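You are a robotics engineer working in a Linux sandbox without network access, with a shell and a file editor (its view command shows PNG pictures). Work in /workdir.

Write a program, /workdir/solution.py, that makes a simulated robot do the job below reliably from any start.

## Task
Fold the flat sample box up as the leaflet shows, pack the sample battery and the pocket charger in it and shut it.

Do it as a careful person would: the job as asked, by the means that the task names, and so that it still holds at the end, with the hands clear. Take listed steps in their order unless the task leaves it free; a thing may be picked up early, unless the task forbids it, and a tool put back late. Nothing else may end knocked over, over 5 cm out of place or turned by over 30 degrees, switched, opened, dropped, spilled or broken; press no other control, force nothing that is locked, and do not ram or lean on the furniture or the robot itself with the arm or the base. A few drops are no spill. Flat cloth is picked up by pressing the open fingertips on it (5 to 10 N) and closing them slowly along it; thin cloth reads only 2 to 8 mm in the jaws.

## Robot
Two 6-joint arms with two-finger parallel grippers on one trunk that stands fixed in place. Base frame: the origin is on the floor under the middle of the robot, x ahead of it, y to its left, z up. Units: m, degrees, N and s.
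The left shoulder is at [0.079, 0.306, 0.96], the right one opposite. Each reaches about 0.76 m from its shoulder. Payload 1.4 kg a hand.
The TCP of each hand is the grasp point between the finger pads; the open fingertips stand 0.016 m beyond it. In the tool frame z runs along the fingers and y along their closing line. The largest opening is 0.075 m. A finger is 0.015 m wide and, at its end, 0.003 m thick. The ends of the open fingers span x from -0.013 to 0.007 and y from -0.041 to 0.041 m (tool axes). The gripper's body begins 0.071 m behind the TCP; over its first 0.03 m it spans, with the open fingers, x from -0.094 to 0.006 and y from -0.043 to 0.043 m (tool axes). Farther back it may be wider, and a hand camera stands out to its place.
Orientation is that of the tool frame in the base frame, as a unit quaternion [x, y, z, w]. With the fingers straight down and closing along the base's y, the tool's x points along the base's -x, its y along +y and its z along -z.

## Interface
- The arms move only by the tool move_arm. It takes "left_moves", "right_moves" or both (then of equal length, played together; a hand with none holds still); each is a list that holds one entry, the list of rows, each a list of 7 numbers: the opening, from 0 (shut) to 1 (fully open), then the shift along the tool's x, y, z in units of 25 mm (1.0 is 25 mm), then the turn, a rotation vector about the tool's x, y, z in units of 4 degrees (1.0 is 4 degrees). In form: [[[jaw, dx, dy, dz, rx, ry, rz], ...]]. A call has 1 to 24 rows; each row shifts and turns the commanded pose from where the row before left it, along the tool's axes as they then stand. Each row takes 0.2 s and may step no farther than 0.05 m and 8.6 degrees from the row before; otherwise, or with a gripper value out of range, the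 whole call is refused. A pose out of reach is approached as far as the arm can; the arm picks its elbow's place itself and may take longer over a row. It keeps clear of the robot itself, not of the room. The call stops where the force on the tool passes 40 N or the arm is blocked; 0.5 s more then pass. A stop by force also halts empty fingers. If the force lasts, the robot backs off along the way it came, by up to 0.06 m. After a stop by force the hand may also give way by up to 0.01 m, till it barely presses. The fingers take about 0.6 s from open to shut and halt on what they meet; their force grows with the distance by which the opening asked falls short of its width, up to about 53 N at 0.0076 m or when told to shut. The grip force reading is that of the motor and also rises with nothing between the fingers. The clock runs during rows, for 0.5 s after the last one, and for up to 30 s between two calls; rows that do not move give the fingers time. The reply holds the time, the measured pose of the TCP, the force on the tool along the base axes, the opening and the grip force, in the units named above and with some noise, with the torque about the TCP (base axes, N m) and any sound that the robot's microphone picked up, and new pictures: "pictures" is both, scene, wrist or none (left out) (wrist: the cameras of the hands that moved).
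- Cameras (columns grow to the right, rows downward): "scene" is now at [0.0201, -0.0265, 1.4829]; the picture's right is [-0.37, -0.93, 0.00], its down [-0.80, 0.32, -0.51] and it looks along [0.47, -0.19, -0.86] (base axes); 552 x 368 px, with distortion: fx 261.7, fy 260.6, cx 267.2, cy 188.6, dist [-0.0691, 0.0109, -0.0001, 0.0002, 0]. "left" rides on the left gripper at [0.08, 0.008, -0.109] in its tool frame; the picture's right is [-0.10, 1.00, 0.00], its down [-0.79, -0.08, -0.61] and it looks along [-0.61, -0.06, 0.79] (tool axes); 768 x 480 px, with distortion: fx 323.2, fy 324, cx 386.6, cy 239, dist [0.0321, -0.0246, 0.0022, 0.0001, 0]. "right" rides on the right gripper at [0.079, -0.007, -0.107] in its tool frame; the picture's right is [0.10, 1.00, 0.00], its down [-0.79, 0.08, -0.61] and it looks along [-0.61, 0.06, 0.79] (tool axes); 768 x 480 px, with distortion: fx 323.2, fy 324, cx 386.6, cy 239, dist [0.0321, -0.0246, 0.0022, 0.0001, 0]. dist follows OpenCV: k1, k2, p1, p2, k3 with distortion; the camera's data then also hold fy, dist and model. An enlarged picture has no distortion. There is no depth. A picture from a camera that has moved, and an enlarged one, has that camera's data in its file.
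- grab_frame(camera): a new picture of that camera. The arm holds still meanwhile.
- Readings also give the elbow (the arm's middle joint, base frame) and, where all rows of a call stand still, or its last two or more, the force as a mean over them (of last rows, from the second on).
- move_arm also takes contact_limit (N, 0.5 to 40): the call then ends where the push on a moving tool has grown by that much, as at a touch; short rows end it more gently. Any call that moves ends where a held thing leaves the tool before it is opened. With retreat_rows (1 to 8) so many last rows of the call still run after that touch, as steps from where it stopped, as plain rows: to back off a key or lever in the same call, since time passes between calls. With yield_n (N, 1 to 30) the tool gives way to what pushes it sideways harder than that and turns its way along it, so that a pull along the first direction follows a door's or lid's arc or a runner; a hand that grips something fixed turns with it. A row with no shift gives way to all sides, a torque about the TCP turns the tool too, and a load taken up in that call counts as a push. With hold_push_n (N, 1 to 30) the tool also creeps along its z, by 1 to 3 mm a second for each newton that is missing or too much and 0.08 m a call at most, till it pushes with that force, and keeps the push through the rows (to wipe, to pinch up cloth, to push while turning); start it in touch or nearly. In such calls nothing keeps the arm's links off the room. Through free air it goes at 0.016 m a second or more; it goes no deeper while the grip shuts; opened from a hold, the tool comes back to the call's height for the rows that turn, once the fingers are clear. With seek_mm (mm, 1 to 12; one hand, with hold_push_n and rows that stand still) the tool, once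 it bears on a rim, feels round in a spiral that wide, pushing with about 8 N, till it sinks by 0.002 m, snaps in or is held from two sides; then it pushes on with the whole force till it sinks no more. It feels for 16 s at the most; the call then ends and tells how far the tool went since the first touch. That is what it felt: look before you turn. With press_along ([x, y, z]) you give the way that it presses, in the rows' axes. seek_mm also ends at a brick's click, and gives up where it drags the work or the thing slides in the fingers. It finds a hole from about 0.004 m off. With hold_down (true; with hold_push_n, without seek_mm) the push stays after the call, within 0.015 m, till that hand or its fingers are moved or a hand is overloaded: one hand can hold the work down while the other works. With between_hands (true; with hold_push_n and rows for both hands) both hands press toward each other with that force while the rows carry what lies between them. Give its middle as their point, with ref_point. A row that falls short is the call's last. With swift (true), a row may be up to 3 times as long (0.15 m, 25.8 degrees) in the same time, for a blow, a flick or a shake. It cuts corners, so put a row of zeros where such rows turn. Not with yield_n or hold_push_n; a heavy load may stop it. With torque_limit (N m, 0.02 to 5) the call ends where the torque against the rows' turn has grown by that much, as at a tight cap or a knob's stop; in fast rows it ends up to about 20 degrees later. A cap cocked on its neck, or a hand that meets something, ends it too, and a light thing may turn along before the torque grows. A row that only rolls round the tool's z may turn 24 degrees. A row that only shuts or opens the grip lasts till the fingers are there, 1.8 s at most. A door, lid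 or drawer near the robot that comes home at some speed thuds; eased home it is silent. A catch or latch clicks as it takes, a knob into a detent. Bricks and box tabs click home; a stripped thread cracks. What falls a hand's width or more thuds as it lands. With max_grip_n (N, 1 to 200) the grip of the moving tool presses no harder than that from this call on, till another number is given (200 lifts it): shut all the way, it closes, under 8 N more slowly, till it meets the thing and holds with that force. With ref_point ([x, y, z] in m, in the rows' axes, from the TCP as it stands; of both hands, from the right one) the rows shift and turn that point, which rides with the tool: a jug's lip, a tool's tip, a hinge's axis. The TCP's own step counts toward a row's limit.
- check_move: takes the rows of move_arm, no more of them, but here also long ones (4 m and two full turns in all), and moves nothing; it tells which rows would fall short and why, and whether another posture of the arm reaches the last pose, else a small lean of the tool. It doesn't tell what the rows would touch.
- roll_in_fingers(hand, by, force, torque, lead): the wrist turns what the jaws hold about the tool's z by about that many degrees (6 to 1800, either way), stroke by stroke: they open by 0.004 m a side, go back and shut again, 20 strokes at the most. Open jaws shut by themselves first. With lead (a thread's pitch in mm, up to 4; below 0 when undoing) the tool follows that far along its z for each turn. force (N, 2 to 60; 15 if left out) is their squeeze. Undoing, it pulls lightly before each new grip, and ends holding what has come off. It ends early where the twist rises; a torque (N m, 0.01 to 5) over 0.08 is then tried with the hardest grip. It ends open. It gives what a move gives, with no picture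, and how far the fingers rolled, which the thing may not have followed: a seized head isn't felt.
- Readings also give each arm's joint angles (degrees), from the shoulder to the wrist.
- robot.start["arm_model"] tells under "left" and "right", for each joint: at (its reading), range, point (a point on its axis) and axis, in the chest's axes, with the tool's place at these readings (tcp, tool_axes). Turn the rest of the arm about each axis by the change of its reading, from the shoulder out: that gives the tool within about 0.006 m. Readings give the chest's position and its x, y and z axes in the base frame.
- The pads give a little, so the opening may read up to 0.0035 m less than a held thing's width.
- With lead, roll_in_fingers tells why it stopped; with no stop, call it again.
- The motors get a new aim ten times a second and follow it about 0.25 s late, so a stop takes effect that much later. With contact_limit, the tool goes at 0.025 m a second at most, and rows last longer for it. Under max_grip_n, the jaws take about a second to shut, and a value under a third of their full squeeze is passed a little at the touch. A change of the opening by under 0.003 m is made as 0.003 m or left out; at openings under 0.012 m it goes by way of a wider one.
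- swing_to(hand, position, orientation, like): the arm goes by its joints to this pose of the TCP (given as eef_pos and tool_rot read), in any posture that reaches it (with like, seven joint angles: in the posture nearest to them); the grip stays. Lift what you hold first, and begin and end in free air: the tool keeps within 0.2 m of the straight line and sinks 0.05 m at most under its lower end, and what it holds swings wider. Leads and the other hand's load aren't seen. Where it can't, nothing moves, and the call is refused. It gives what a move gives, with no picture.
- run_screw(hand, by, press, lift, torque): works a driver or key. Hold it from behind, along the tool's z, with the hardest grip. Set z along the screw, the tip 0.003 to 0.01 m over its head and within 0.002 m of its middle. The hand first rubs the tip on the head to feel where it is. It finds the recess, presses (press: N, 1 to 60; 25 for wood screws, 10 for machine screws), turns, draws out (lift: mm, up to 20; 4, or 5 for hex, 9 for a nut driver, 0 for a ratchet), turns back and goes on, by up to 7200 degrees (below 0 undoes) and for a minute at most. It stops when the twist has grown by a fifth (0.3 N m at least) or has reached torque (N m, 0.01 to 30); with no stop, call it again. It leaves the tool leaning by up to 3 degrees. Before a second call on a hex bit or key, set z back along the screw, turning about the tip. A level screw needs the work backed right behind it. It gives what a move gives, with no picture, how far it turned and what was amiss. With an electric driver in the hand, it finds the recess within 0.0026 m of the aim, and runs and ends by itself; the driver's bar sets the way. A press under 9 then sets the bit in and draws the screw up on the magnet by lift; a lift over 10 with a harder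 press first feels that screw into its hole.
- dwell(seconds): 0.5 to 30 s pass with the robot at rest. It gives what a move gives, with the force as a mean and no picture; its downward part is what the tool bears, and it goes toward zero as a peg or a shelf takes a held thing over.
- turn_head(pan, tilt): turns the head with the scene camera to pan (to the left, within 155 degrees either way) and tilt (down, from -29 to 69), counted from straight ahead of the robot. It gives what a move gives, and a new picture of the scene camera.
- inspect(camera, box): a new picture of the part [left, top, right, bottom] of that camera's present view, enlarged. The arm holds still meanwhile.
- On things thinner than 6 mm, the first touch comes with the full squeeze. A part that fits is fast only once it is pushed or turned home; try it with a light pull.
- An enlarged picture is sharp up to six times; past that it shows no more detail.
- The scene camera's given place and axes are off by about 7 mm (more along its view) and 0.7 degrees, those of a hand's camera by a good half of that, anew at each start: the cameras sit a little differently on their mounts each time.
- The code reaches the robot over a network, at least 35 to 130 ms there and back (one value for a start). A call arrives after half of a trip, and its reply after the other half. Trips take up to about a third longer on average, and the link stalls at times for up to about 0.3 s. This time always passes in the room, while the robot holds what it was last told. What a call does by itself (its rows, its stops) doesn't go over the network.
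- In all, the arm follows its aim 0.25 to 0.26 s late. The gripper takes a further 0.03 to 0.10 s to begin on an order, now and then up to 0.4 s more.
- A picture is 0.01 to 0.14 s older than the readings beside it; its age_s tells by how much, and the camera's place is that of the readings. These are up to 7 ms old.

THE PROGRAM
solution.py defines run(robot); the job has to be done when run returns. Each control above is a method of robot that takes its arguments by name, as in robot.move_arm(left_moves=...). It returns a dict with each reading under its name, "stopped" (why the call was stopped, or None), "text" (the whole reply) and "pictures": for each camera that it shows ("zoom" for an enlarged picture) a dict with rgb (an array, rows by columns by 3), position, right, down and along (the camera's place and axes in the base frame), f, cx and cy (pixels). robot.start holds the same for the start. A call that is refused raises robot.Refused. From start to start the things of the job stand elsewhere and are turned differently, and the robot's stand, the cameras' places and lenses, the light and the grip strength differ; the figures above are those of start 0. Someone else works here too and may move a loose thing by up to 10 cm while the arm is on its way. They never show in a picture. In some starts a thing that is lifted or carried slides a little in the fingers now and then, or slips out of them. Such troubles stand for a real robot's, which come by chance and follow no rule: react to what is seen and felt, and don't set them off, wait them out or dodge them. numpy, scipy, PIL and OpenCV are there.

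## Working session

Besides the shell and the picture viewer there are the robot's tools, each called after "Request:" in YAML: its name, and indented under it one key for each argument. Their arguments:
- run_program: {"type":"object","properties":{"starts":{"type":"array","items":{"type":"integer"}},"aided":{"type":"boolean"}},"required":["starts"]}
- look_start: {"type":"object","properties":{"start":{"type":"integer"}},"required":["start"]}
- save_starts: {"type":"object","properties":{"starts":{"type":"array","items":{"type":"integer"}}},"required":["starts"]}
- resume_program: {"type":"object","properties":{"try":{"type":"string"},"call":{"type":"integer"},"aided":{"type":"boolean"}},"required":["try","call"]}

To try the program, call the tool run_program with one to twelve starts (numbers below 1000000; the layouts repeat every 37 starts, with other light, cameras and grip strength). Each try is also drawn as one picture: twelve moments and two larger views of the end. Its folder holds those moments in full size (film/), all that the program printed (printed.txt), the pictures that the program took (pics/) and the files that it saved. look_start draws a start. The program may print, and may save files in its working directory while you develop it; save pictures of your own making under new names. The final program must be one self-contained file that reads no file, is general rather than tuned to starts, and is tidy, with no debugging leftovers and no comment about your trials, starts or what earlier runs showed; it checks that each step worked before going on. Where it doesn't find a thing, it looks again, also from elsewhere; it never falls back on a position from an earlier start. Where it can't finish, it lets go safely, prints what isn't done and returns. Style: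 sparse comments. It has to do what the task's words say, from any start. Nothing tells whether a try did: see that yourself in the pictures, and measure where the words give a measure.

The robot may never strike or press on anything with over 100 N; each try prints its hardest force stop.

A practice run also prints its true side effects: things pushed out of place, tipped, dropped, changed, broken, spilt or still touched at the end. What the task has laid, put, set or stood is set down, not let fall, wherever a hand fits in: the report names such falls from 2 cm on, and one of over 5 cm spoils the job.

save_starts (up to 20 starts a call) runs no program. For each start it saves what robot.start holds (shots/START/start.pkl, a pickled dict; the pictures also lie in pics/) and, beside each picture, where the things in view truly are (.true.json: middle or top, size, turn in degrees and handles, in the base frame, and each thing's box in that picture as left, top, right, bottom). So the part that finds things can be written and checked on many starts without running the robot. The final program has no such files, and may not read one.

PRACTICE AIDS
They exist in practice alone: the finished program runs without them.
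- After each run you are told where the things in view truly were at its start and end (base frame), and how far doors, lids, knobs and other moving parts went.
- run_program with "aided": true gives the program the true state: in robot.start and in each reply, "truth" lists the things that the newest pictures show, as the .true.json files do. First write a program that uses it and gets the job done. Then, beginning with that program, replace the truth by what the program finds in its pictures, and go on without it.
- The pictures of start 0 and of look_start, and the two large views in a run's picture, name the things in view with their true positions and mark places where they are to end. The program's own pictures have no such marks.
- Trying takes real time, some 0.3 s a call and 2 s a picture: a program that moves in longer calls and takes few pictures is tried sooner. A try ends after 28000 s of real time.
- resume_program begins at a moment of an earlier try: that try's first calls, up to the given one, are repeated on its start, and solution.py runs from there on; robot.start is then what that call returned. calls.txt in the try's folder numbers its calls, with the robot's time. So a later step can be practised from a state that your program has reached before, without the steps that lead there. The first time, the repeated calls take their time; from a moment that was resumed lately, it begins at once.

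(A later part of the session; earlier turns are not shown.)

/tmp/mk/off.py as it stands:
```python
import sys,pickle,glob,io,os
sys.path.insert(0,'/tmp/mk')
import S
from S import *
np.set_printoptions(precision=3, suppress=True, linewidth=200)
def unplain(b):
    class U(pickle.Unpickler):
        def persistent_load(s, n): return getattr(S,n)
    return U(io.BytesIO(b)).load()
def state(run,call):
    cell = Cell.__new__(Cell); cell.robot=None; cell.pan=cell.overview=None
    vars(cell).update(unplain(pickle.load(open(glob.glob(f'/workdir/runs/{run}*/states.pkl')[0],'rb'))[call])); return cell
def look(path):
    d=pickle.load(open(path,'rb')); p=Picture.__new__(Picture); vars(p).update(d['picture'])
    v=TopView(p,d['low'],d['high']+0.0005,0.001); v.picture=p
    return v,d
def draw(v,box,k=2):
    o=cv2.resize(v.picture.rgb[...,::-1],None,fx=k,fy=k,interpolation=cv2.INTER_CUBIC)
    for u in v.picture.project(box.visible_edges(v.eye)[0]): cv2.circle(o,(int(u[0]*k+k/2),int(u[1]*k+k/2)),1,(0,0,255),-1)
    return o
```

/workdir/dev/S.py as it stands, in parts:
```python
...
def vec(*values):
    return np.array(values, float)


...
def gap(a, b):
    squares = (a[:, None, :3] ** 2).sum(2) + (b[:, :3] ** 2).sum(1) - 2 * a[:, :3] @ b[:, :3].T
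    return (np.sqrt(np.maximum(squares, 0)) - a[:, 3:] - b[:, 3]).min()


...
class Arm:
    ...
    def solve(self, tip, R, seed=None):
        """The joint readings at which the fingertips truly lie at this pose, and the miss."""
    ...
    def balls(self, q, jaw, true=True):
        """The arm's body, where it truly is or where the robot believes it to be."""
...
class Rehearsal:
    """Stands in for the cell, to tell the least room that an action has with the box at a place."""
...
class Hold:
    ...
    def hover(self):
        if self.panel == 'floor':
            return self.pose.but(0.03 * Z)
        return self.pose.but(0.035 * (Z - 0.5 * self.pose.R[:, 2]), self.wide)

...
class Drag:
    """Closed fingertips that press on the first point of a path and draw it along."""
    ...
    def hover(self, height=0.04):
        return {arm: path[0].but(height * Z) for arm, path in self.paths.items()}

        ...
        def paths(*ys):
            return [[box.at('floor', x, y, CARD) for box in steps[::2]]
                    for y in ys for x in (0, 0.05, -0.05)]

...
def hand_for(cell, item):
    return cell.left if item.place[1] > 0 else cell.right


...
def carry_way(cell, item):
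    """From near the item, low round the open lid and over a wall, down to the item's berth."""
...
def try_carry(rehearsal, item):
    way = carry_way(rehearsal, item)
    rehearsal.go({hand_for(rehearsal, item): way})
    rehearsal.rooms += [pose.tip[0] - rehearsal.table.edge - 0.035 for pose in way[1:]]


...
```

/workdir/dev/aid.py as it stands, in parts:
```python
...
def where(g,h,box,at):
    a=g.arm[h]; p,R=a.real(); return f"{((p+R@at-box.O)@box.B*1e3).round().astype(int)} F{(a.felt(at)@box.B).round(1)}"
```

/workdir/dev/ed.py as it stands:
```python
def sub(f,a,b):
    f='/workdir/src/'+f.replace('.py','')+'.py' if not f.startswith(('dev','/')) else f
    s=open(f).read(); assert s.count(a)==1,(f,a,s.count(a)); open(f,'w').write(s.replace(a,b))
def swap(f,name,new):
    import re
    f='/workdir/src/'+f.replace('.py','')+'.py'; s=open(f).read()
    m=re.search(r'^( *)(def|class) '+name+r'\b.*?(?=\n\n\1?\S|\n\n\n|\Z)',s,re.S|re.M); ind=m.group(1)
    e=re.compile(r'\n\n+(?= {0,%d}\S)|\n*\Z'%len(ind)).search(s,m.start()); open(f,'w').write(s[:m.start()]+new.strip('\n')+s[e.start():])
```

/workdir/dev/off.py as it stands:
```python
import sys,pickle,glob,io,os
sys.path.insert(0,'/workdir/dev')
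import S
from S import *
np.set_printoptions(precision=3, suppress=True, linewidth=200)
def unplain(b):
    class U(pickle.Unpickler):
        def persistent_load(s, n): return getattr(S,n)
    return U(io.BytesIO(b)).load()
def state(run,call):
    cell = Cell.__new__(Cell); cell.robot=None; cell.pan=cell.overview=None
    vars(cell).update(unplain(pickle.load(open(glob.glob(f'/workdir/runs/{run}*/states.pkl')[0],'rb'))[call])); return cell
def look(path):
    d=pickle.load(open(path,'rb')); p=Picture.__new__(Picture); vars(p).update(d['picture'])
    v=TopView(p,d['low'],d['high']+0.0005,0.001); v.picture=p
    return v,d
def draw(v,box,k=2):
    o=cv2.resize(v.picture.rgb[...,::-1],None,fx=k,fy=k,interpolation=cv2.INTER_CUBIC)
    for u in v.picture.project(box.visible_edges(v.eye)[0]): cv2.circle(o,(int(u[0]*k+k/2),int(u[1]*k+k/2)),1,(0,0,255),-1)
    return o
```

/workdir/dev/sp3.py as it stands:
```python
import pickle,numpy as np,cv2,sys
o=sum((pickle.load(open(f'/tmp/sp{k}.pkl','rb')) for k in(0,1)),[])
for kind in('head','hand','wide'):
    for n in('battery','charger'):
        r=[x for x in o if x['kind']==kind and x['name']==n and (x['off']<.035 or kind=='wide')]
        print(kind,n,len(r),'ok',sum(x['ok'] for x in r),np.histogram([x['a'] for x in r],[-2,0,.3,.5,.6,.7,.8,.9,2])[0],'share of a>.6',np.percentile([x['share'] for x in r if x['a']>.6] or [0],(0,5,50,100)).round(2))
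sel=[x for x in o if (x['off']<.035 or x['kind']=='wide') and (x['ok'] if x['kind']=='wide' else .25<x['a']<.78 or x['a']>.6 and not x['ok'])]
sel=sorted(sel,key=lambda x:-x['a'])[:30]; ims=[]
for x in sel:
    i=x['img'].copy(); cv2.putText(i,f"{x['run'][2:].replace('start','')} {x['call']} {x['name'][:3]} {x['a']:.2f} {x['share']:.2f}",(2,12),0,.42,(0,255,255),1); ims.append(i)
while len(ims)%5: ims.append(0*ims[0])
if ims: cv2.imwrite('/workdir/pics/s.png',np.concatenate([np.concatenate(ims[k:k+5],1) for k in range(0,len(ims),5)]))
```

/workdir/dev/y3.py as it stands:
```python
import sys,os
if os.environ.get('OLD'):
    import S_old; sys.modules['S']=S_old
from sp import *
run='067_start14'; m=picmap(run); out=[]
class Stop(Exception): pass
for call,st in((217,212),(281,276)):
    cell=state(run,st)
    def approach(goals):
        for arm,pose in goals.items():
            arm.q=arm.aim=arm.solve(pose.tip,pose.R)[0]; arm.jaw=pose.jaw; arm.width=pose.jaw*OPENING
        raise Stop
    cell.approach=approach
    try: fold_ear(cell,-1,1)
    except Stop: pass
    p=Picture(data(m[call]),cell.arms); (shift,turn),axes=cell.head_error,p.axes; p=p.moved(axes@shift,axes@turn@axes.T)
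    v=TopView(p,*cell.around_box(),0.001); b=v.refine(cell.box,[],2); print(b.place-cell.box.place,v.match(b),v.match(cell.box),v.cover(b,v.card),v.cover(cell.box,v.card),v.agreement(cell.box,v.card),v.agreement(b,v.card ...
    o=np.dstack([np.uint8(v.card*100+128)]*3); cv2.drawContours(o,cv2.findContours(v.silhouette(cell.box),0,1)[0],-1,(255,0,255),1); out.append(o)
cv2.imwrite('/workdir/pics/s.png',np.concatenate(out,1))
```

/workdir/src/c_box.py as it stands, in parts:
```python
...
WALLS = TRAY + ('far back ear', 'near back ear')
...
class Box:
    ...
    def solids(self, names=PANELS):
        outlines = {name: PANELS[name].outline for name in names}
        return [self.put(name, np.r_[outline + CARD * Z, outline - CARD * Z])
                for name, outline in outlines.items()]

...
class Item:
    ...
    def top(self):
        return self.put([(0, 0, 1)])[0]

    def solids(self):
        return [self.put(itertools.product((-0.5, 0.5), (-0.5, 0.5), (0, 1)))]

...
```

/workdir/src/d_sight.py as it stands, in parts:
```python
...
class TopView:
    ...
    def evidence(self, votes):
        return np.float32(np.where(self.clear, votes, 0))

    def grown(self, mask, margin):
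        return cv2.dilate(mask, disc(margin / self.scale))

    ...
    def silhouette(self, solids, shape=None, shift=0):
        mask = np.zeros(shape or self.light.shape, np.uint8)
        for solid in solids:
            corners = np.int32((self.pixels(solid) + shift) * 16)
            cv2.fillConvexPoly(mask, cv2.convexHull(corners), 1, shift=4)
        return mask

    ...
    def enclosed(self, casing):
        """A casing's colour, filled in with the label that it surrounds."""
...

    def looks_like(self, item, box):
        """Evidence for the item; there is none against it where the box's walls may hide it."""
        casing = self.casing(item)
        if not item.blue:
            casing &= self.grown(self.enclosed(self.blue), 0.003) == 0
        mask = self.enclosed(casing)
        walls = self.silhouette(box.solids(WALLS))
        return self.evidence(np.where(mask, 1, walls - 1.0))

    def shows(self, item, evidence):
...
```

View /workdir/pics/s.png

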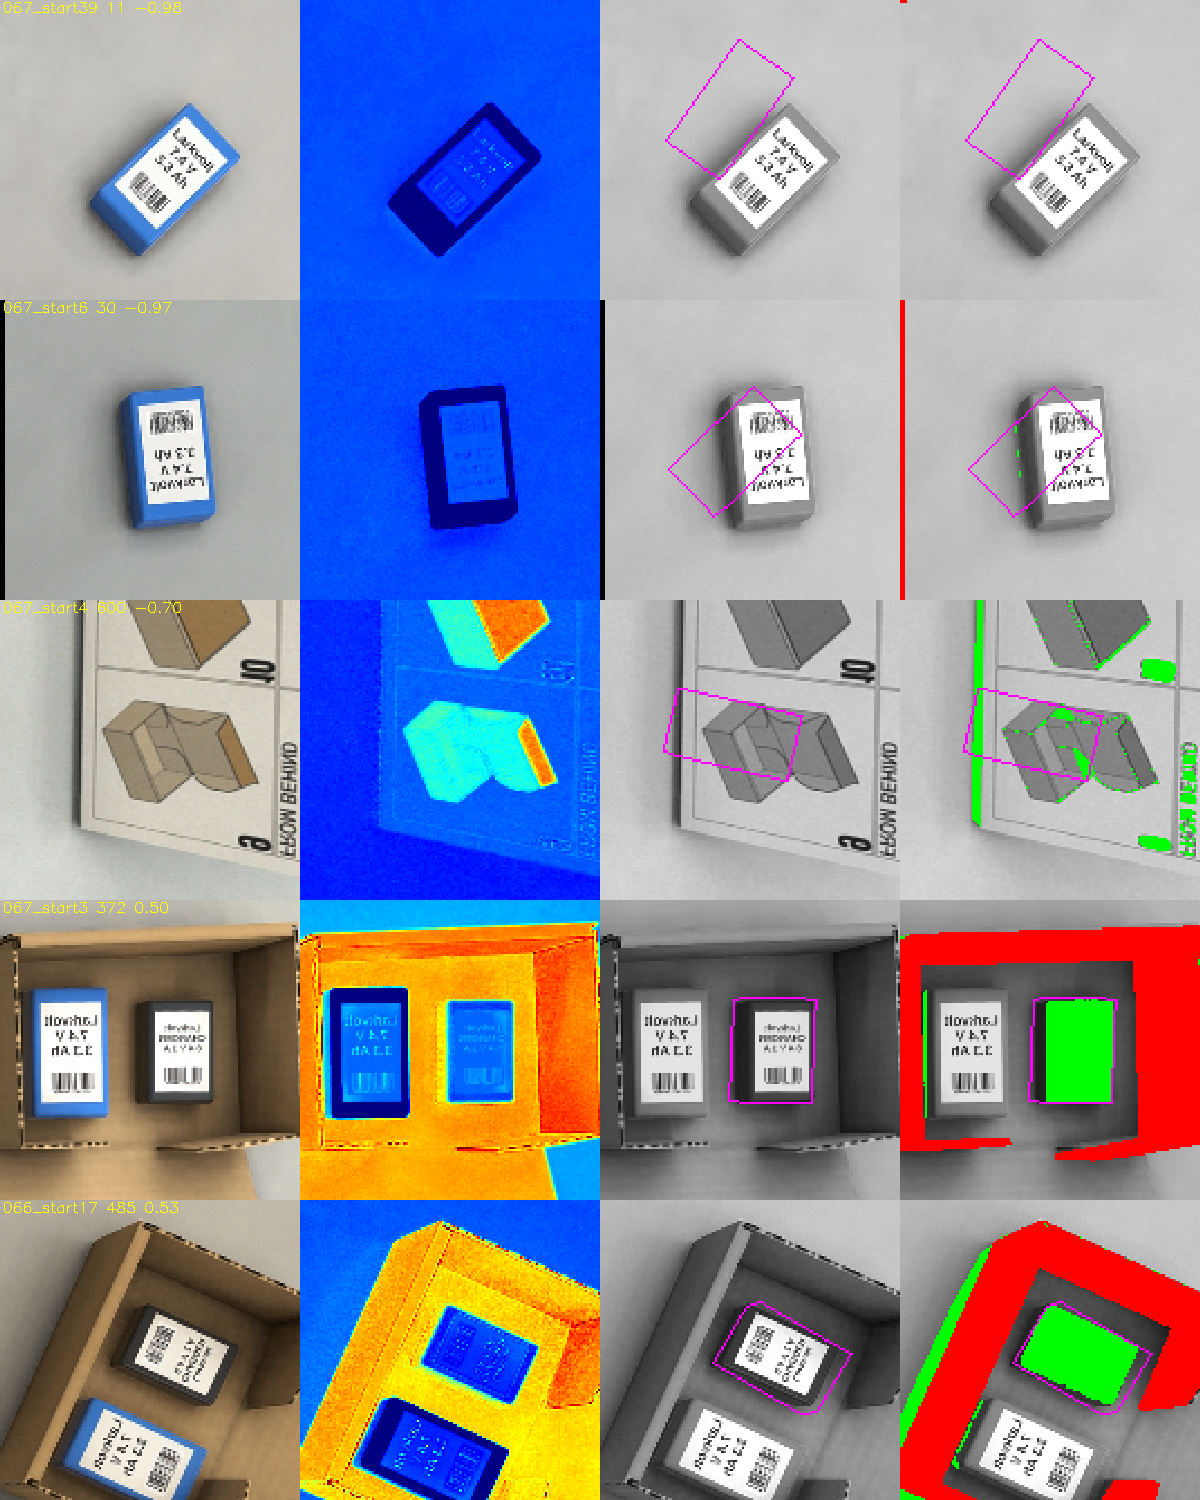

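```bash
cd /workdir/dev; cat > w12.py <<'EOF'
from ed import *
swap('d_sight','looks_like','''
    def looks_like(self, item, box):
        """Evidence for the item; none against it in deep shade or behind the box's walls."""
        casing = self.casing(item)
        if not item.blue:
            casing &= self.grown(self.enclosed(self.blue), 0.003) == 0
        unknown = self.silhouette(box.solids(WALLS)) | (self.light < 0.3)
        return self.evidence(np.where(self.enclosed(casing), 1, unknown - 1.0))
''')
EOF
python3 w12.py; cd ..; ./build; cd dev; (python3 sp2.py 0 & python3 sp2.py 1; wait); python3 sp3.py
```

```text
head battery 247 ok 132 [115   0   0   0   0   1  88  43] share of a>.6 [0.26 0.32 0.43 0.47]
head charger 204 ok 161 [ 43   0   0   0   0   0  25 136] share of a>.6 [0.28 0.31 0.49 0.55]
hand battery 29 ok 29 [ 0  0  0  0  0  0 25  4] share of a>.6 [0.35 0.36 0.38 0.4 ]
hand charger 23 ok 23 [ 0  0  0  0  0  0 16  7] share of a>.6 [0.32 0.32 0.37 0.43]
wide battery 74 ok 0 [ 2 72  0  0  0  0  0  0] share of a>.6 [0. 0. 0. 0.]
wide charger 74 ok 0 [ 9 55  2  1  2  2  1  2] share of a>.6 [0.26 0.28 0.85 0.96]
```

View /workdir/pics/s.png

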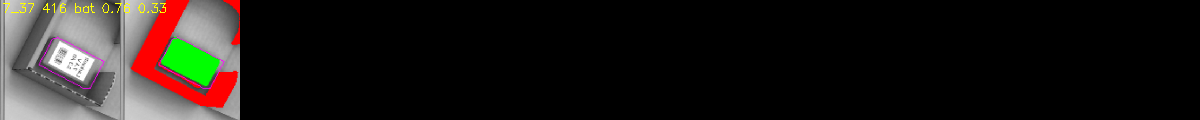

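```bash
cd /workdir/dev; sed -e "s/^sel=\[x.*/sel=[x for x in o if x['kind']=='wide' and x['a']>.4]/" sp3.py > sp4.py; python3 sp4.py >/dev/null; cp ../pics/s.png ../pics/s2.png; sed -i 's/v.silhouette(cell.box)/v.silhouette(cell.box.solids())/' y3.py; python3 y3.py
```

```text
[0.    0.002 0.   ] 45599.03930380785 45443.893842106 43251.900841504335 43280.320172548294 0.94521195 0.9456992
[0.    0.003 0.   ] 45664.30054366873 45372.440885209115 43178.19479051232 43219.332064300776 0.9428355 0.94442064
```

View /workdir/pics/s2.png

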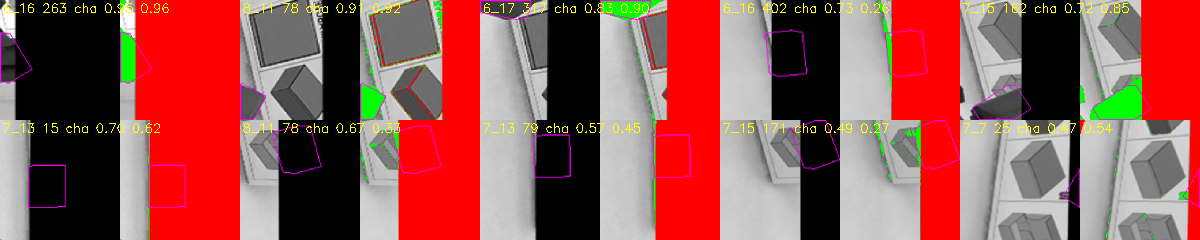

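View /workdir/pics/s.png

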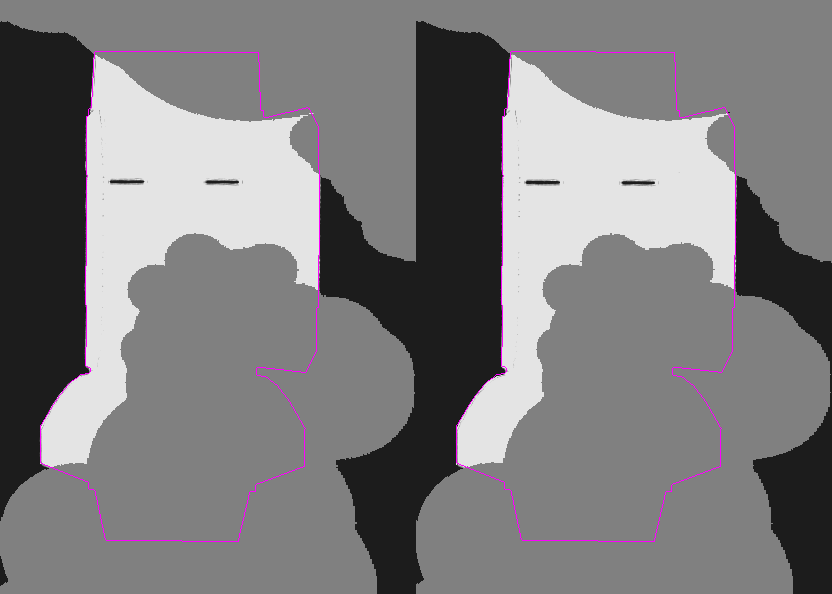

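```bash
cd /workdir; dev/lg 067_start4 370 620 | cut -c1-220 | head -120
```

```text
 > 0.414 -0.054 1 err(-9,7,0.1) TRAY BE+~81 BE-~84 bk~29 lid=21(est 12) flap=61 W+~88 W-=90
[374 941s] ===== packing the battery
   [376 941s] move_box [  0.45    0.004 -10.   ] > 0.461 0.000 -9 err(-9,7,0.1) TRAY BE+~81 BE-~84 bk~29 lid=21(est 12) flap=61 W+~88 W-=90
   [386 964s] move_box [  0.45    0.004 -10.   ] > 0.462 -0.001 -9 err(-8,8,0.7) TRAY BE+~81 BE-~84 bk~29 lid=20(est 12) flap=61 W+~88 W-=90
   [397 985s] move_box [  0.45    0.004 -10.   ] > 0.460 -0.002 -9 err(-9,7,0.9) TRAY BE+~81 BE-~84 bk~29 lid=20(est 12) flap=61 W+~88 W-=90
   [408 1007s] move_box [  0.45    0.004 -10.   ] > 0.462 -0.001 -9 err(-9,10,0.5) TRAY BE+~81 BE-~84 bk~29 lid=20(est 12) flap=61 W+~88 W-=90
   [419 1029s] carry_in battery
   [424 1038s] HITCH ('a pose is out of reach',) travel:428 < carry_in:1837 < pack:1859 < act:1956 > 0.462 -0.001 -9 err(-9,10,0.5) TRAY BE+~81 BE-~84 bk~29 lid=20(est 12) flap=61 W+~88 W-=90
[440 1056s] ===== packing the battery
   [442 1056s] find battery [ 0.509  0.369 43.75 ] err(-1,4,-1) z0.748 tilt0
   [443 1056s] move_box [  0.45    0.004 -10.   ] > 0.459 -0.006 -9 err(-9,8,1.2) TRAY BE+~81 BE-~84 bk~29 lid=20(est 12) flap=61 W+~88 W-=90
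   [454 1078s] move_box [  0.45    0.004 -10.   ] > 0.461 0.000 -9 err(-8,7,1.2) TRAY BE+~81 BE-~84 bk~29 lid=20(est 12) flap=61 W+~88 W-=90
   [463 1097s] move_box [  0.45    0.004 -10.   ] > 0.463 -0.001 -9 err(-9,8,1.2) TRAY BE+~81 BE-~84 bk~29 lid=20(est 12) flap=61 W+~88 W-=90
   [473 1117s] move_box [  0.45    0.004 -10.   ] > 0.461 -0.002 -9 err(-8,7,1.6) TRAY BE+~81 BE-~84 bk~29 lid=20(est 12) flap=61 W+~88 W-=90
   [484 1139s] carry_in battery
   [486 1143s] HITCH ('the battery has moved',) carry_in:1823 < pack:1859 < act:1956 < attempt:1933 > 0.461 -0.002 -9 err(-8,8,1.6) TRAY BE+~81 BE-~84 bk~29 lid=20(est 12) flap=61 W+~88 W-=90
[497 1156s] ===== packing the battery
   [500 1156s] find battery [ 0.536  0.419 43.375] err(-2,1,-2) z0.748 tilt0
   [501 1156s] slide_item battery [0.496 0.404]
   [512 1174s] find battery [ 0.498  0.407 43.75 ] err(-2,2,-1) z0.748 tilt0 > 0.461 -0.002 -9 err(-8,8,1.8) TRAY BE+~81 BE-~84 bk~29 lid=20(est 12) flap=61 W+~88 W-=90
[513 1174s] ===== packing the battery
   [515 1174s] carry_in battery
   [521 1184s] STOPPED stopped in row 1 (left hand): the held thing left the tool; the commanded pose is now the measured one | t: 1184.4 left_eef_pos: [0.5034, 0.3965, 0.7904] left_tool_rot: [-0.396, 0.917, 0.019, -0.04
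   [521 1184s] HITCH ('stopped in row 1 (left hand): the held thing left the tool; the commanded pose is now the measured one',) go:343 < travel:431 < carry_in:1837 > 0.461 -0.002 -9 err(-8,8,1.8) TRAY BE+~81 BE-~84 bk~2
[532 1198s] ===== packing the battery
   [534 1198s] find battery [ 0.497  0.406 44.75 ] err(-2,2,-2) z0.748 tilt0
   [535 1198s] carry_in battery > 0.461 -0.002 -9 err(-8,7,1.8) TRAY BE+~81 BE-~84 bk~29 lid=20(est 12) flap=61 W+~88 W-=90
   [547 1225s] find battery [ 0.419  0.013 82.25 ] err(-7,6,-2) z0.751 tilt0 > 0.461 -0.002 -9 err(-8,7,1.8) TRAY BE+~81 BE-~84 bk~29 lid=20(est 12) flap=61 W+~88 W-=90
[549 1225s] ===== packing the charger
   [550 1225s] slide_item charger [ 0.508 -0.268]
   [552 1230s] HITCH ('the charger has moved',) slide_item:1671 < pack:1863 < act:1956 < attempt:1933
   [554 1232s] HITCH ('a pose is out of reach',) legs:300 < rows:310 < go:329 < let_go:471 < attempt:1937
   [557 1237s] STOPPED stopped in row 2 (right hand): the force on the tool passed its limit at 40 N
   [557 1237s] HITCH ('stopped in row 2 (right hand): the force on the tool passed its limit at 40 N > 0.461 -0.002 -9 err(-8,8,1.8) TRAY BE+~81 BE-~84 bk~29 lid=20(est 12) flap=61 W+~88 W-=90
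[561 1242s] ===== packing the charger
   [562 1242s] slide_item charger [ 0.508 -0.268]
   [573 1262s] find charger [ 0.509 -0.267 29.625] err(-15,3,-2) z0.749 tilt0 > 0.461 -0.002 -9 err(-8,8,1.8) TRAY BE+~81 BE-~84 bk~29 lid=20(est 12) flap=61 W+~88 W-=90
[574 1262s] ===== packing the charger
   [575 1262s] move_box [ 0.4   -0.048  0.   ] > 0.411 -0.053 1 err(-10,10,1.4) TRAY BE+~81 BE-~84 bk~29 lid=19(est 12) flap=61 W+~88 W-=90
   [584 1283s] carry_in charger > 0.411 -0.053 1 err(-10,10,1.4) TRAY BE+~81 BE-~84 bk~29 lid=19(est 12) flap=61 W+~88 W-=90
   [596 1306s] find battery [ 0.367 -0.044 90.   ] err(-7,6,-3) z0.751 tilt0
   [601 1306s] find charger [ 0.698  0.086 60.   ] err(253,128,-33) z0.752 tilt0
   [602 1306s] agreement 0.84 > 0.411 -0.053 1 err(-10,10,1.4) TRAY BE+~81 BE-~84 bk~29 lid=19(est 12) flap=61 W+~88 W-=90
[602 1306s] ===== packing the charger
   [603 1306s] find charger [ 0.699  0.09  59.25 ] err(254,132,-34) z0.752 tilt0
   [603 1306s] slide_item charger [0.508 0.272]
   [605 1318s] STOPPED stopped in row 2 (left hand): the arm was blocked; the commanded pose is now the measured one | t: 1318.3 left_eef_pos: [0.6976, 0.1012, 0.8678] left_tool_rot: [0.758, 0.57, 0.187, 0.255] left_cont
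   [605 1318s] HITCH ('stopped in row 2 (left hand): the arm was blocked; the commanded pose is now the measured one',) go:343 < travel:431 < slide_item:1669
   [616 1333s] agreement 0.84 > 0.411 -0.053 1 err(-10,10,1.6) TRAY BE+~81 BE-~84 bk~29 lid=19(est 12) flap=61 W+~88 W-=90
[616 1333s] ===== packing the charger
   [617 1333s] find charger [ 0.7    0.092 55.5  ] err(255,134,-38) z0.752 tilt0
   [617 1333s] slide_item charger [0.508 0.272]
   [620 1342s] HITCH ('the charger has moved',) slide_item:1671 < pack:1863 < act:1956 < attempt:1933
```

```bash
cd /workdir/dev; cat > z2.py <<'EOF'
from off import *
cell=state('067_start4',374); item=cell.items[0]; print(cell.box.place,item.place,cell.table.edge,cell.table.wall[:,0].min())
for place in (cell.box.place,vec(.4,-.048,0),vec(.42,-.03,-20),vec(.42,0,20)):
    r=Rehearsal(cell,place,lambda r:try_carry(r,item)); print(place,np.array(r.rooms).round(3))
    arm=hand_for(cell,item)
    for p in carry_way(r,item):
        q,m=arm.solve(p.tip,p.R); print('  ',p.tip,np.degrees(np.arctan2(-p.R[1,0],-p.R[0,0])).round(),np.degrees(q).round(),round(m,3))
print(np.degrees(arm.limits))
EOF
python3 z2.py
```

```text
[ 0.405 -0.047  1.125] [ 0.512  0.369 42.625] 0.2520000000000001 0.6200000000000004
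[ 0.405 -0.047  1.125] [ 0.112  0.102  0.036  0.085  0.082 -0.079  0.054  0.102 -0.083  0.062  0.119 -0.004  0.075  0.249  0.019  0.069  0.221  0.021  0.068  0.217  0.267  0.267  0.083  0.083  0.083]
   [0.546 0.369 0.776] -89.0 [ -2.  66.  45.  74.  91. -88.] 0.0
   [ 0.554 -0.04   0.776] -89.0 [ 37.  83.  15.  70.  91. -52.] 0.08
   [ 0.554 -0.04   0.819] -89.0 [ 37.  78.  15.  74.  91. -52.] 0.084
   [ 0.37  -0.044  0.819] -89.0 [ 49.  71.  26.  87.  91. -37.] 0.004
   [ 0.37  -0.044  0.757] -89.0 [ 49.  75.  33.  77.  91. -37.] 0.0
   [ 0.37  -0.044  0.747] -89.0 [ 49.  75.  35.  75.  91. -37.] 0.0
[ 0.4   -0.048  0.   ] [ 0.118  0.098  0.033  0.083  0.08  -0.078  0.054  0.106 -0.082  0.062  0.122 -0.002  0.076  0.254  0.025  0.073  0.227  0.026  0.071  0.222  0.263  0.263  0.079  0.079  0.079]
   [0.55  0.369 0.776] -90.0 [ -2.  68.  43.  75.  91. -89.] 0.0
   [ 0.55  -0.044  0.776] -90.0 [ 37.  83.  15.  71.  91. -53.] 0.079
   [ 0.55  -0.044  0.819] -90.0 [ 37.  78.  15.  74.  91. -53.] 0.083
   [ 0.366 -0.044  0.819] -90.0 [ 50.  71.  26.  87.  91. -38.] 0.002
   [ 0.366 -0.044  0.757] -90.0 [ 50.  73.  37.  75.  91. -38.] 0.0
   [ 0.366 -0.044  0.747] -90.0 [ 50.  73.  38.  74.  91. -38.] 0.0
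[  0.42  -0.03 -20.  ] [ 0.07   0.118  0.006  0.132  0.216  0.098  0.045  0.323  0.078  0.058  0.341  0.023  0.092  0.239  0.052  0.087  0.219  0.055  0.085  0.214 -0.007 -0.007  0.102  0.102  0.102]
   [0.418 0.403 0.776] -110.0 [  -8.   33.  107.   45.   91. -115.] 0.0
   [0.28  0.025 0.776] -110.0 [ 54.  40.  96.  50.  91. -53.] 0.0
   [0.28  0.025 0.819] -110.0 [ 54.  35.  92.  58.  91. -53.] 0.0
   [ 0.389 -0.015  0.819] -110.0 [ 47.  62.  45.  79.  91. -61.] 0.0
   [ 0.389 -0.015  0.757] -110.0 [ 47.  65.  53.  67.  91. -61.] 0.0
   [ 0.389 -0.015  0.747] -110.0 [ 47.  66.  54.  66.  91. -61.] 0.0
[ 0.42  0.   20.  ] [ 0.085  0.118  0.054  0.096  0.094 -0.056  0.055  0.088 -0.06   0.064  0.107  0.003  0.079  0.213  0.032  0.077  0.188  0.034  0.076  0.184  0.273  0.273  0.1    0.1    0.1  ]
   [0.512 0.369 0.776] -70.0 [ -2.  59.  59.  67.  91. -69.] 0.0
   [0.56  0.055 0.776] -70.0 [ 28.  82.  15.  76.  91. -40.] 0.056
   [0.56  0.055 0.819] -70.0 [ 28.  78.  15.  80.  91. -40.] 0.061
   [ 0.387 -0.008  0.819] -70.0 [ 44.  69.  29.  86.  91. -23.] 0.0
   [ 0.387 -0.008  0.757] -70.0 [ 44.  70.  42.  73.  91. -23.] 0.0
   [ 0.387 -0.008  0.747] -70.0 [ 44.  71.  43.  71.  91. -23.] 0.0
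[[-147.3  -87.3    2.7  -87.3    2.7 -117.3]
 [ 172.3  117.3  174.3   87.3  177.3  117.3]]
```

```bash
cd /workdir; grep -n "^\[55[0-9] " runs/067_start4/log.txt | cut -c1-520; sed -n '548,562p' runs/067_start4/calls.txt | cut -c1-300; cat dev/mock.py; cat dev/sm; cat build
```

```text
107:[550 1225s] slide_item charger [ 0.508 -0.268]
108:[552 1230s] HITCH ('the charger has moved',) slide_item:1671 < pack:1863 < act:1956 < attempt:1933
109:[554 1232s] HITCH ('a pose is out of reach',) legs:300 < rows:310 < go:329 < let_go:471 < attempt:1937
110:[557 1237s] STOPPED stopped in row 2 (right hand): the force on the tool passed its limit at 40 N (the readings are from after the stop); the commanded pose is now the measured one | t: 1236.6 left_eef_pos: [0.2747, 0.4751, 1.0096] left_tool_rot: [-0.022, 0.999, -0.007, -0.034] left_contact_force: [1.8, 0.5, 1.5] left_torque: [0.05, 0.0, -0.01] left_grip_width: 0.0746 left_finger_force: 0.0 left_joint angles: [-33.7, 12.7, 0.0, 84.5, 86.5, 91.4, -31.1] left_elbow: [0.1249, 0.342
111:[557 1237s] HITCH ('stopped in row 2 (right hand): the force on the tool passed its limit at 40 N (the readings are from after the stop); the commanded pose is now the measured one',) go:343 < let_go:471 < attempt:1937
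548 1225.2 s inspect
549 1225.3 s inspect
550 1225.4 s inspect
551 1229.8 s move_arm
552 1229.8 s grab_frame
553 1231.5 s move_arm
554 1232.4 s move_arm
555 1233.8 s move_arm
556 1235.1 s move_arm
557 1236.6 s move_arm
558 1237.4 s swing_to
559 1238.2 s swing_to
560 1242.2 s move_arm
561 1242.3 s inspect
562 1242.5 s inspect
"""kinematic mock: python3 mock.py SEED... ; seed<20 = true layout, else shuffled. env DIST=1 disturbs"""
from off import *
import json,time,traceback
V=int(os.environ.get('V',0))
class W: pass
def say(*a):
    W.notes.append(' '.join(map(str,a)))
    if V: print('   ',W.notes[-1])
def truth(k):
    t={x['name']:x for x in json.load(open(f'/workdir/shots/{k}/pics/000_scene.true.json'))['things']}
    return t
TR={k:truth(k) for k in range(20)}
def wrapf(owner,name):
    def deco(f):
        old=getattr(owner,name); setattr(owner,name,lambda *a,**k:f(old,*a,**k))
    return deco
def who():
    return '<'.join([f.name for f in traceback.extract_stack()[-3:-12:-1] if f.name not in('<lambda>','_','attempt','work','go','act')][:4])
@wrapf(S.Rig,'go')
def _(old,s,ways,step=0.02,turn=8,**o):
    rows=s.rows(ways,step,turn); W.h=getattr(W,'h',0)+sum(np.abs([r[0] for r in v]).sum() for v in rows.values()); w=who(); W.t+=0.2*max(map(len,rows.values()))+0.6
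    free=w.startswith('travel'); obs=s.obstacles() if s.table else None; worst={}
    for i in range(max(map(len,rows.values()))):
        for arm in rows:
            row,q,cmd=rows[arm][i]; qc,miss=arm.ik(*cmd,arm.qc); arm.qc=qc; arm.jaw=row[0]; arm.aim=q; arm.command=cmd
            held=[it for it in W.items if np.linalg.norm(arm.real(q)[0][:2]-it.place[:2])<0.02 and arm.real(q)[0][2]<TABLE+.012] if 'max_grip_n' in o and row[0]==0 and o['max_grip_n']<100 else []
            if held: arm.held=held[0]
            if row[0]>0 and arm.held: arm.held.place=vec(*arm.real(q)[0][:2],W.box.place[2]+90); arm.held=None
            arm.width=arm.held.size[1] if arm.held else row[0]*OPENING
            b=arm.balls(qc,arm.jaw,False); o_=s.other(arm)
            c={'reach':0.003-miss,'trunk':trunk_gap(b)-0.002,'arms':gap(b,o_.balls(o_.qc,o_.jaw,False))}
            t=arm.balls(qc)[SOLID] if 0 else arm.balls(qc,arm.jaw)[SOLID]
            if obs is not None:
                c['leaflet']=gap(t,s.table.wall)+.005
                if free and not (W.box['lid']>60 and s.box['lid']<60): c['things']=gap(t,obs)+0.004; c['table']=(t[:,2]-t[:,3]).min()-TABLE
                else:
                    loose=[it.cloud() for it in s.placed_items() if not any(x in w for x in('carry','slide','nudge','draw')) and not in_box(s,it)]
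                    if loose: c['item']=gap(t,np.concatenate(loose))
            for k,v in c.items():
                if v<worst.get((k,arm.name),0): worst[k,arm.name]=v
    for arm in rows: arm.q=arm.aim; arm.p,arm.R=arm.fk(arm.q)[:2]
    if worst: say('!!',w,{k:round(v*1e3) for k,v in worst.items()},'box',s.box and s.box.place)
@wrapf(S.Rig,'wait')
def _(old,s,t): W.t+=t
S.Cell.feel_card=lambda s,a:None
S.Cell.expect=lambda s,a,p:None
S.Cell.face=lambda s,p:None
S.Rig.reset_commands=lambda s:None
def see(s,*g): s.box=W.box; s.clicks=W.clicks
S.Cell.see=see
def disturb(kind,thing):
    if W.dist and W.dist[0]==kind:
        W.dist[1]-=1
        if W.dist[1]<0:
            W.dist=None
            for _ in range(200):
                a=W.r.uniform(0,6.3); new=thing.moved(thing.place+(W.r.uniform(.04,.1)*np.cos(a),W.r.uniform(.04,.1)*np.sin(a),W.r.uniform(-20,20)))
                rest=np.concatenate([t.cloud() for t in [W.box]+W.items if t is not thing and not (kind=='box' and in_box(W.cell,t))]+[W.cell.table.wall[W.cell.table.wall[:,2]<TABLE+.01]])
                if new.place[0]>W.cell.table.edge+.05 and distances(new.cloud(),rest).min()>.015: break
            say('disturbed',kind,thing.place,'->',new.place)
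            if kind=='box': shift_box(new.place)
            else: thing.place=new.place
def approach(s,goals):
    s.travel(goals); disturb('box',W.box)
    if (np.abs(W.box.place-s.box.place)>(.008,.008,4)).any(): raise Hitch('the box has moved')
S.Cell.approach=approach
def sight(s,arm,pose): s.approach({arm:pose}); arm.sightings+=1
S.Cell.sight=sight
def spot(s,item,arm=None,radius=.1):
    t=next(i for i in W.items if i.name==item.name)
    if arm: disturb('item',t)
    return item.moved(t.place.copy())
S.Cell.spot=spot
def find(s,item): item.place=s.spot(item).place
S.Cell.find=find
@wrapf(S.Hitch,'__init__')
def _(old,s,*a): say('!! HITCH',a,who())
def shift_box(place):
    new=W.box.moved(place)
    for it in W.items:
        l=W.box.local(it.top())
        if (abs(l[:2])<(.08,.06)).all(): it.place=vec(*new.at('floor',*l)[:2],it.place[2]+place[2]-W.box.place[2])
    W.box=new
@wrapf(S,'move_box')
def _(old,cell,place):
    say('move',cell.box.place,'->',place); W.moves+=1; W.goal=place; old(cell,place)
@wrapf(S.Hold,'leave')
def _(old,s):
    if 'move_box' in who(): shift_box(W.goal+W.r.normal(0,1,3)*(.002,.002,.7))
    old(s)
@wrapf(S.Drag,'draw')
def _(old,s,cell):
    old(s,cell)
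    if 'move_box' in who(): shift_box(W.goal+W.r.normal(0,1,3)*(.003,.004,1))
    else:
        p=next(iter(s.paths.values())); it=min(W.items,key=lambda i:np.linalg.norm(i.place[:2]-p[0].tip[:2])); it.place=it.place+(*(p[-1].tip-p[0].tip)[:2],W.r.normal(0,15))
@wrapf(S,'slide_item')
def _(old,cell,item,goal):
    say('slide',item.name,item.place,'->',goal); W.slides+=1
    d=min(distances(item.moved(vec(*p,item.place[2])).cloud(),cell.box.cloud()).min() for p in np.linspace(item.place[:2],goal,8))
    if d<0.008: say('!! slide crosses box',round(d*1e3))
    old(cell,item,goal)
def effect(name,f):
    @wrapf(S,name)
    def _(old,cell,**k):
        old(cell,**k)
        if not isinstance(cell,Rehearsal): say(name,k,cell.box.place); e=f(**k); W.box=W.box.bent(list(e),*e.values()); W.clicks=2*(W.box['inner wall']>90)
U=lambda a,b:W.r.uniform(a,b)
effect('lift_side',lambda sx:{part('side',sx):U(62,74)})
effect('set_side',lambda sx:{part('side',sx):U(76,82)})
effect('fold_ear',lambda end,sx:{part('front ear' if end<0 else 'back ear',sx):U(88,95)})
effect('lift_front',lambda:dict(zip(FRONT,(U(42,55),5,2))))
effect('roll_front',lambda:dict(zip(TRAY,(90,81,98,90,90,90,90))))
effect('lift_lid',lambda:dict(zip(BACK,(U(4,7),U(6,11)))))
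effect('fold_back',lambda:{'back wall':U(26,42),'lid':U(9,14)})
effect('fold_wing',lambda sx:{part('wing',sx):U(88,94)})
effect('fold_flap',lambda:{'flap':U(52,63)})
effect('tuck_flap',lambda:dict(zip(BACK,(88,84,80))))
effect('press_lid',lambda:dict(zip(BACK,(88,92,87))))
class Robot: Refused=KeyError
def one(seed):
    r=W.r=np.random.default_rng(seed); k=seed%20; W.notes=[]; W.t=W.moves=W.slides=W.clicks=0; t0=time.time()
    W.dist=[('box',int(r.integers(0,32))),('item',int(r.integers(0,2)))][int(r.random()<.4)] if os.environ.get('DIST') else None; W.dist=W.dist and list(W.dist)
    robot=Robot(); robot.start=pickle.load(open(f'/workdir/shots/{k}/start.pkl','rb')); cell=W.cell=Cell(robot)
    def place(t,name,add=0): return vec(*t[name]['centre'][:2],t[name]['yaw']+add)
    box=place(TR[k],'flat sample box'); items=[place(TR[k],n,90) if n in TR[k] else vec(.45,.4*s,20) for n,s in(('sample battery',1),('pocket charger',-1))]
    pic=Picture(robot.start['pictures']['scene'],cell.arms); m=1
    def things(b,its): return [Box(b)]+[i.moved(p) for i,p in zip(cell.items,its)]
    table=Table(TopView(pic,*WHOLE_TABLE,0.004),things(box,items))
    low=table.wall[(table.wall[:,2]<TABLE+.01)&(table.wall[:,0]<.9)&(table.wall[:,0]>table.edge+.3)]; y0=np.median(low[:,1]) if len(low) else 0; x0=np.median(low[:,0]) if len(low) else .8
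    table.wall=np.array([(x0+.45*up,y,TABLE+up,.01) for y in np.arange(y0-.2,y0+.21,.016) for up in np.arange(0,.28,.025)])
    x,y=np.meshgrid(np.arange(table.edge+.055,.85,.012),np.arange(-.6,.6,.012)); table.spots=np.c_[x.ravel(),y.ravel()]
    if seed>=20:
        foot=table.wall[table.wall[:,2]<TABLE+.01]
        for _ in range(3000):
            box=vec(r.uniform(.35,.54),r.uniform(-.21,.04),r.uniform(-37,37) if r.random()<.5 else r.uniform(120,195))
            items=[vec(r.uniform(.3,.6),r.uniform(.2,.48),r.uniform(0,180)),vec(r.uniform(.3,.72),r.uniform(-.5,-.23),r.uniform(0,180))]
            a,b,c=(t.cloud() for t in things(box,items))
            if min(distances(p,q).min() for p,q in((a,b),(a,c),(np.r_[a,b,c],foot)))>.03 and min(b[:,0].min(),c[:,0].min(),a[:,0].min()+.05)>table.edge+.01 and np.hypot(items[1][0]-.06,items[1][1]+.3)<.67: break
    if abs(wrap(box[2]))>90:
        cell.left,cell.right=cell.right,cell.left; box=vec(box[0],-box[1],wrap(180-box[2])); items=[p*(1,-1,-1) for p in items]; table.wall[:,1]*=-1
        for a in cell.arms: a.mirror()
    for a in cell.arms:
        a.qc=a.q; a.held=None; a.error=r.multivariate_normal(np.zeros(9),a.doubt)*.8; a.error[6:]=(a.error[6:]+r.normal(0,.004,3))
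    W.box=cell.box=Box(box); W.items=[i.moved(p) for i,p in zip(cell.items,items)]
    cell.park(); cell.table=table
    for i in cell.items: cell.find(i)
    import contextlib
    with contextlib.redirect_stdout(sys.stdout if V else io.StringIO()):
        try: left=work(cell)
        except Exception: left=traceback.format_exc()[-700:]
    bad=[n for n in W.notes if n.startswith(('!!','dist'))]
    print(f'{seed}: box {box} edge {table.edge:.3f} foot {table.wall[:,0].min():.2f} moves {W.moves} slides {W.slides} t {W.t:.0f} h {W.h:.4f} cpu {time.time()-t0:.0f}',left and f'LEFT {left[:2] if isinstance(left,list) else left}' or 'ok')
    for n in list(dict.fromkeys(bad))[:6]: print('     ',n[:200])
    sys.stdout.flush()
if __name__=='__main__':
    for a in sys.argv[1:]: one(int(a))
#!/usr/bin/env python3
import sys,re,glob
for d in sorted(glob.glob(f'/workdir/runs/{sys.argv[1]}*')):
    print('##',d.split('/')[-1]); seen={}; last=''; prev=None; n=0; moves=0
    for l in open(d+'/log.txt'):
        l=l.rstrip(); l=re.sub(r'S\+[=~](89|90|91) S-[=~](88|89|90|91) FE\+[=~](89|90) FE-[=~](89|90) fr[=~]9[01] top[=~]\d+(\(est 81\))? in[=~]\d+(\(est 98\))?','TRAY',l)
        if '] see' in l: last=l
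        moves+='move_box' in l
        out=None
        if '=====' in l:
            name=l.split('===== ')[1]; seen[name]=seen.get(name,0)+1
            if seen[name]>(2 if 'side' in name or 'calib' in name else 1) or (seen[name]==2 and 'side' in name and not re.search(r'S[+-][=~][4-7]\d \d+s$',last)): out=f'{l}  AGAIN (prev {prev}) after {last[last.find("box"):]}'
            prev=l.split()[0][1:]
        elif re.search('HITCH|STOPPED|agreement|REJECTED|Traceback|Error|TILT|nudge|tilt[1-9]',l): out=l[:170]
        elif m:=re.search(r'find .*err\((-?\d+),(-?\d+),(-?\d+)',l):
            b=re.search(r'err\((-?\d+),(-?\d+)',last)
            if b and (max(abs(int(m[1])-int(b[1])),abs(int(m[2])-int(b[2])))>12 or abs(int(m[3]))>10): out=l
        elif '] see' in l and any(abs(int(a)-int(b))>13 for k,a,b in re.findall(r'(\S+)=(-?\d+)\(est (-?\d+)',l)): out=l
        if out and n<22: print('  ',out[:230]); n+=1
    print('   last:',last[:200],'| moves',moves)
#!/bin/bash
# ./build [hook]: solution.py from src/ (+ a practice hook)
cd /workdir; python3 - "$@" <<'P'
import glob,sys
s='\n\n'.join(open(f).read() for f in sorted(glob.glob('src/*.py')))
open('dev/S.py','w').write(s)
if len(sys.argv)>1: s+='\n\n'+open('dev/hook.py').read()+'\n'+sys.argv[1].replace('\\n','\n')+'\n'
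open('solution.py','w').write(s)
P
```

```bash
cd /workdir; sed -n 110p runs/067_start4/log.txt | cut -c400-1400; ls runs/067_start4; grep -n "find charger" runs/067_start4/log.txt | head -5;  cd dev; cat > z3.py <<'EOF'
from off import *
cell=state('067_start4',549); item=cell.items[1]; print(item.place); arm=hand_for(cell,item)
goal=vec(.508,-.268)
drag = Drag(cell, 5.5, {arm: [np.linspace(item.top(), vec(*goal, item.top()[2]), 3)]})
for p in [drag.hover(.09)[arm]]+drag.paths[arm]:
    q,m=arm.solve(p.tip,p.R); print(p.tip,p.R[:,2],np.degrees(q).round(),round(m,4))
p=drag.hover(.09)[arm]; q=arm.solve(p.tip,p.R)[0]
for s in (-.04*p.R[:,2],-.04*p.R[:,2]+.03*Z): 
    q,m=arm.solve(p.tip+s,p.R,q); print(np.degrees(q).round(),m, gap(arm.balls(q,0),cell.table.wall))
print(np.degrees(arm.limits))
EOF
python3 z3.py
```

```text
joint angles: [-33.7, 12.7, 0.0, 84.5, 86.5, 91.4, -31.1] left_elbow: [0.1249, 0.342
calls.txt
film
film.png
log.txt
look0005.pkl
look0026.pkl
look0041.pkl
look0056.pkl
look0079.pkl
look0094.pkl
look0109.pkl
look0122.pkl
look0134.pkl
look0148.pkl
look0161.pkl
look0175.pkl
look0189.pkl
look0204.pkl
look0234.pkl
look0244.pkl
look0258.pkl
look0272.pkl
look0287.pkl
look0301.pkl
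look0310.pkl
look0324.pkl
look0334.pkl
look0349.pkl
look0360.pkl
look0374.pkl
look0384.pkl
look0395.pkl
look0406.pkl
look0417.pkl
look0440.pkl
look0452.pkl
look0461.pkl
look0471.pkl
look0482.pkl
look0497.pkl
look0513.pkl
look0532.pkl
look0546.pkl
look0549.pkl
look0561.pkl
look0574.pkl
look0583.pkl
look0595.pkl
look0602.pkl
look0616.pkl
look0631.pkl
look0646.pkl
pics
printed.txt
solution.py
states.pkl
3:[10 3s] find charger [ 0.584 -0.264 29.625] err(-16,2,-2) z0.749 tilt0
115:[573 1262s] find charger [ 0.509 -0.267 29.625] err(-15,3,-2) z0.749 tilt0
123:[601 1306s] find charger [ 0.698  0.086 60.   ] err(253,128,-33) z0.752 tilt0
127:[603 1306s] find charger [ 0.699  0.09  59.25 ] err(254,132,-34) z0.752 tilt0
134:[617 1333s] find charger [ 0.7    0.092 55.5  ] err(255,134,-38) z0.752 tilt0
[ 0.585 -0.265 29.625]
[ 0.585 -0.265  0.848] [ 0.207  0.014 -0.978] [ 3. 62. 36. 65. 88. -2.] 0.0
[ 0.585 -0.265  0.758] [ 0.207  0.014 -0.978] [ 3. 65. 51. 47. 88. -2.] 0.0
[ 0.547 -0.266  0.758] [ 0.207  0.014 -0.978] [ 3. 54. 72. 37. 88. -2.] 0.0
[ 0.508 -0.268  0.758] [ 0.207  0.014 -0.978] [ 3. 46. 87. 29. 88. -2.] 0.0
[ 3. 61. 29. 73. 88. -2.] 9.252772461768737e-07 0.08322688743251164
[ 3. 66. 13. 83. 88. -2.] 0.004158789803158544 0.0959500008726852
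[[-147.3  -87.3    2.7  -87.3    2.7 -117.3]
 [ 172.3  117.3  174.3   87.3  177.3  117.3]]
```

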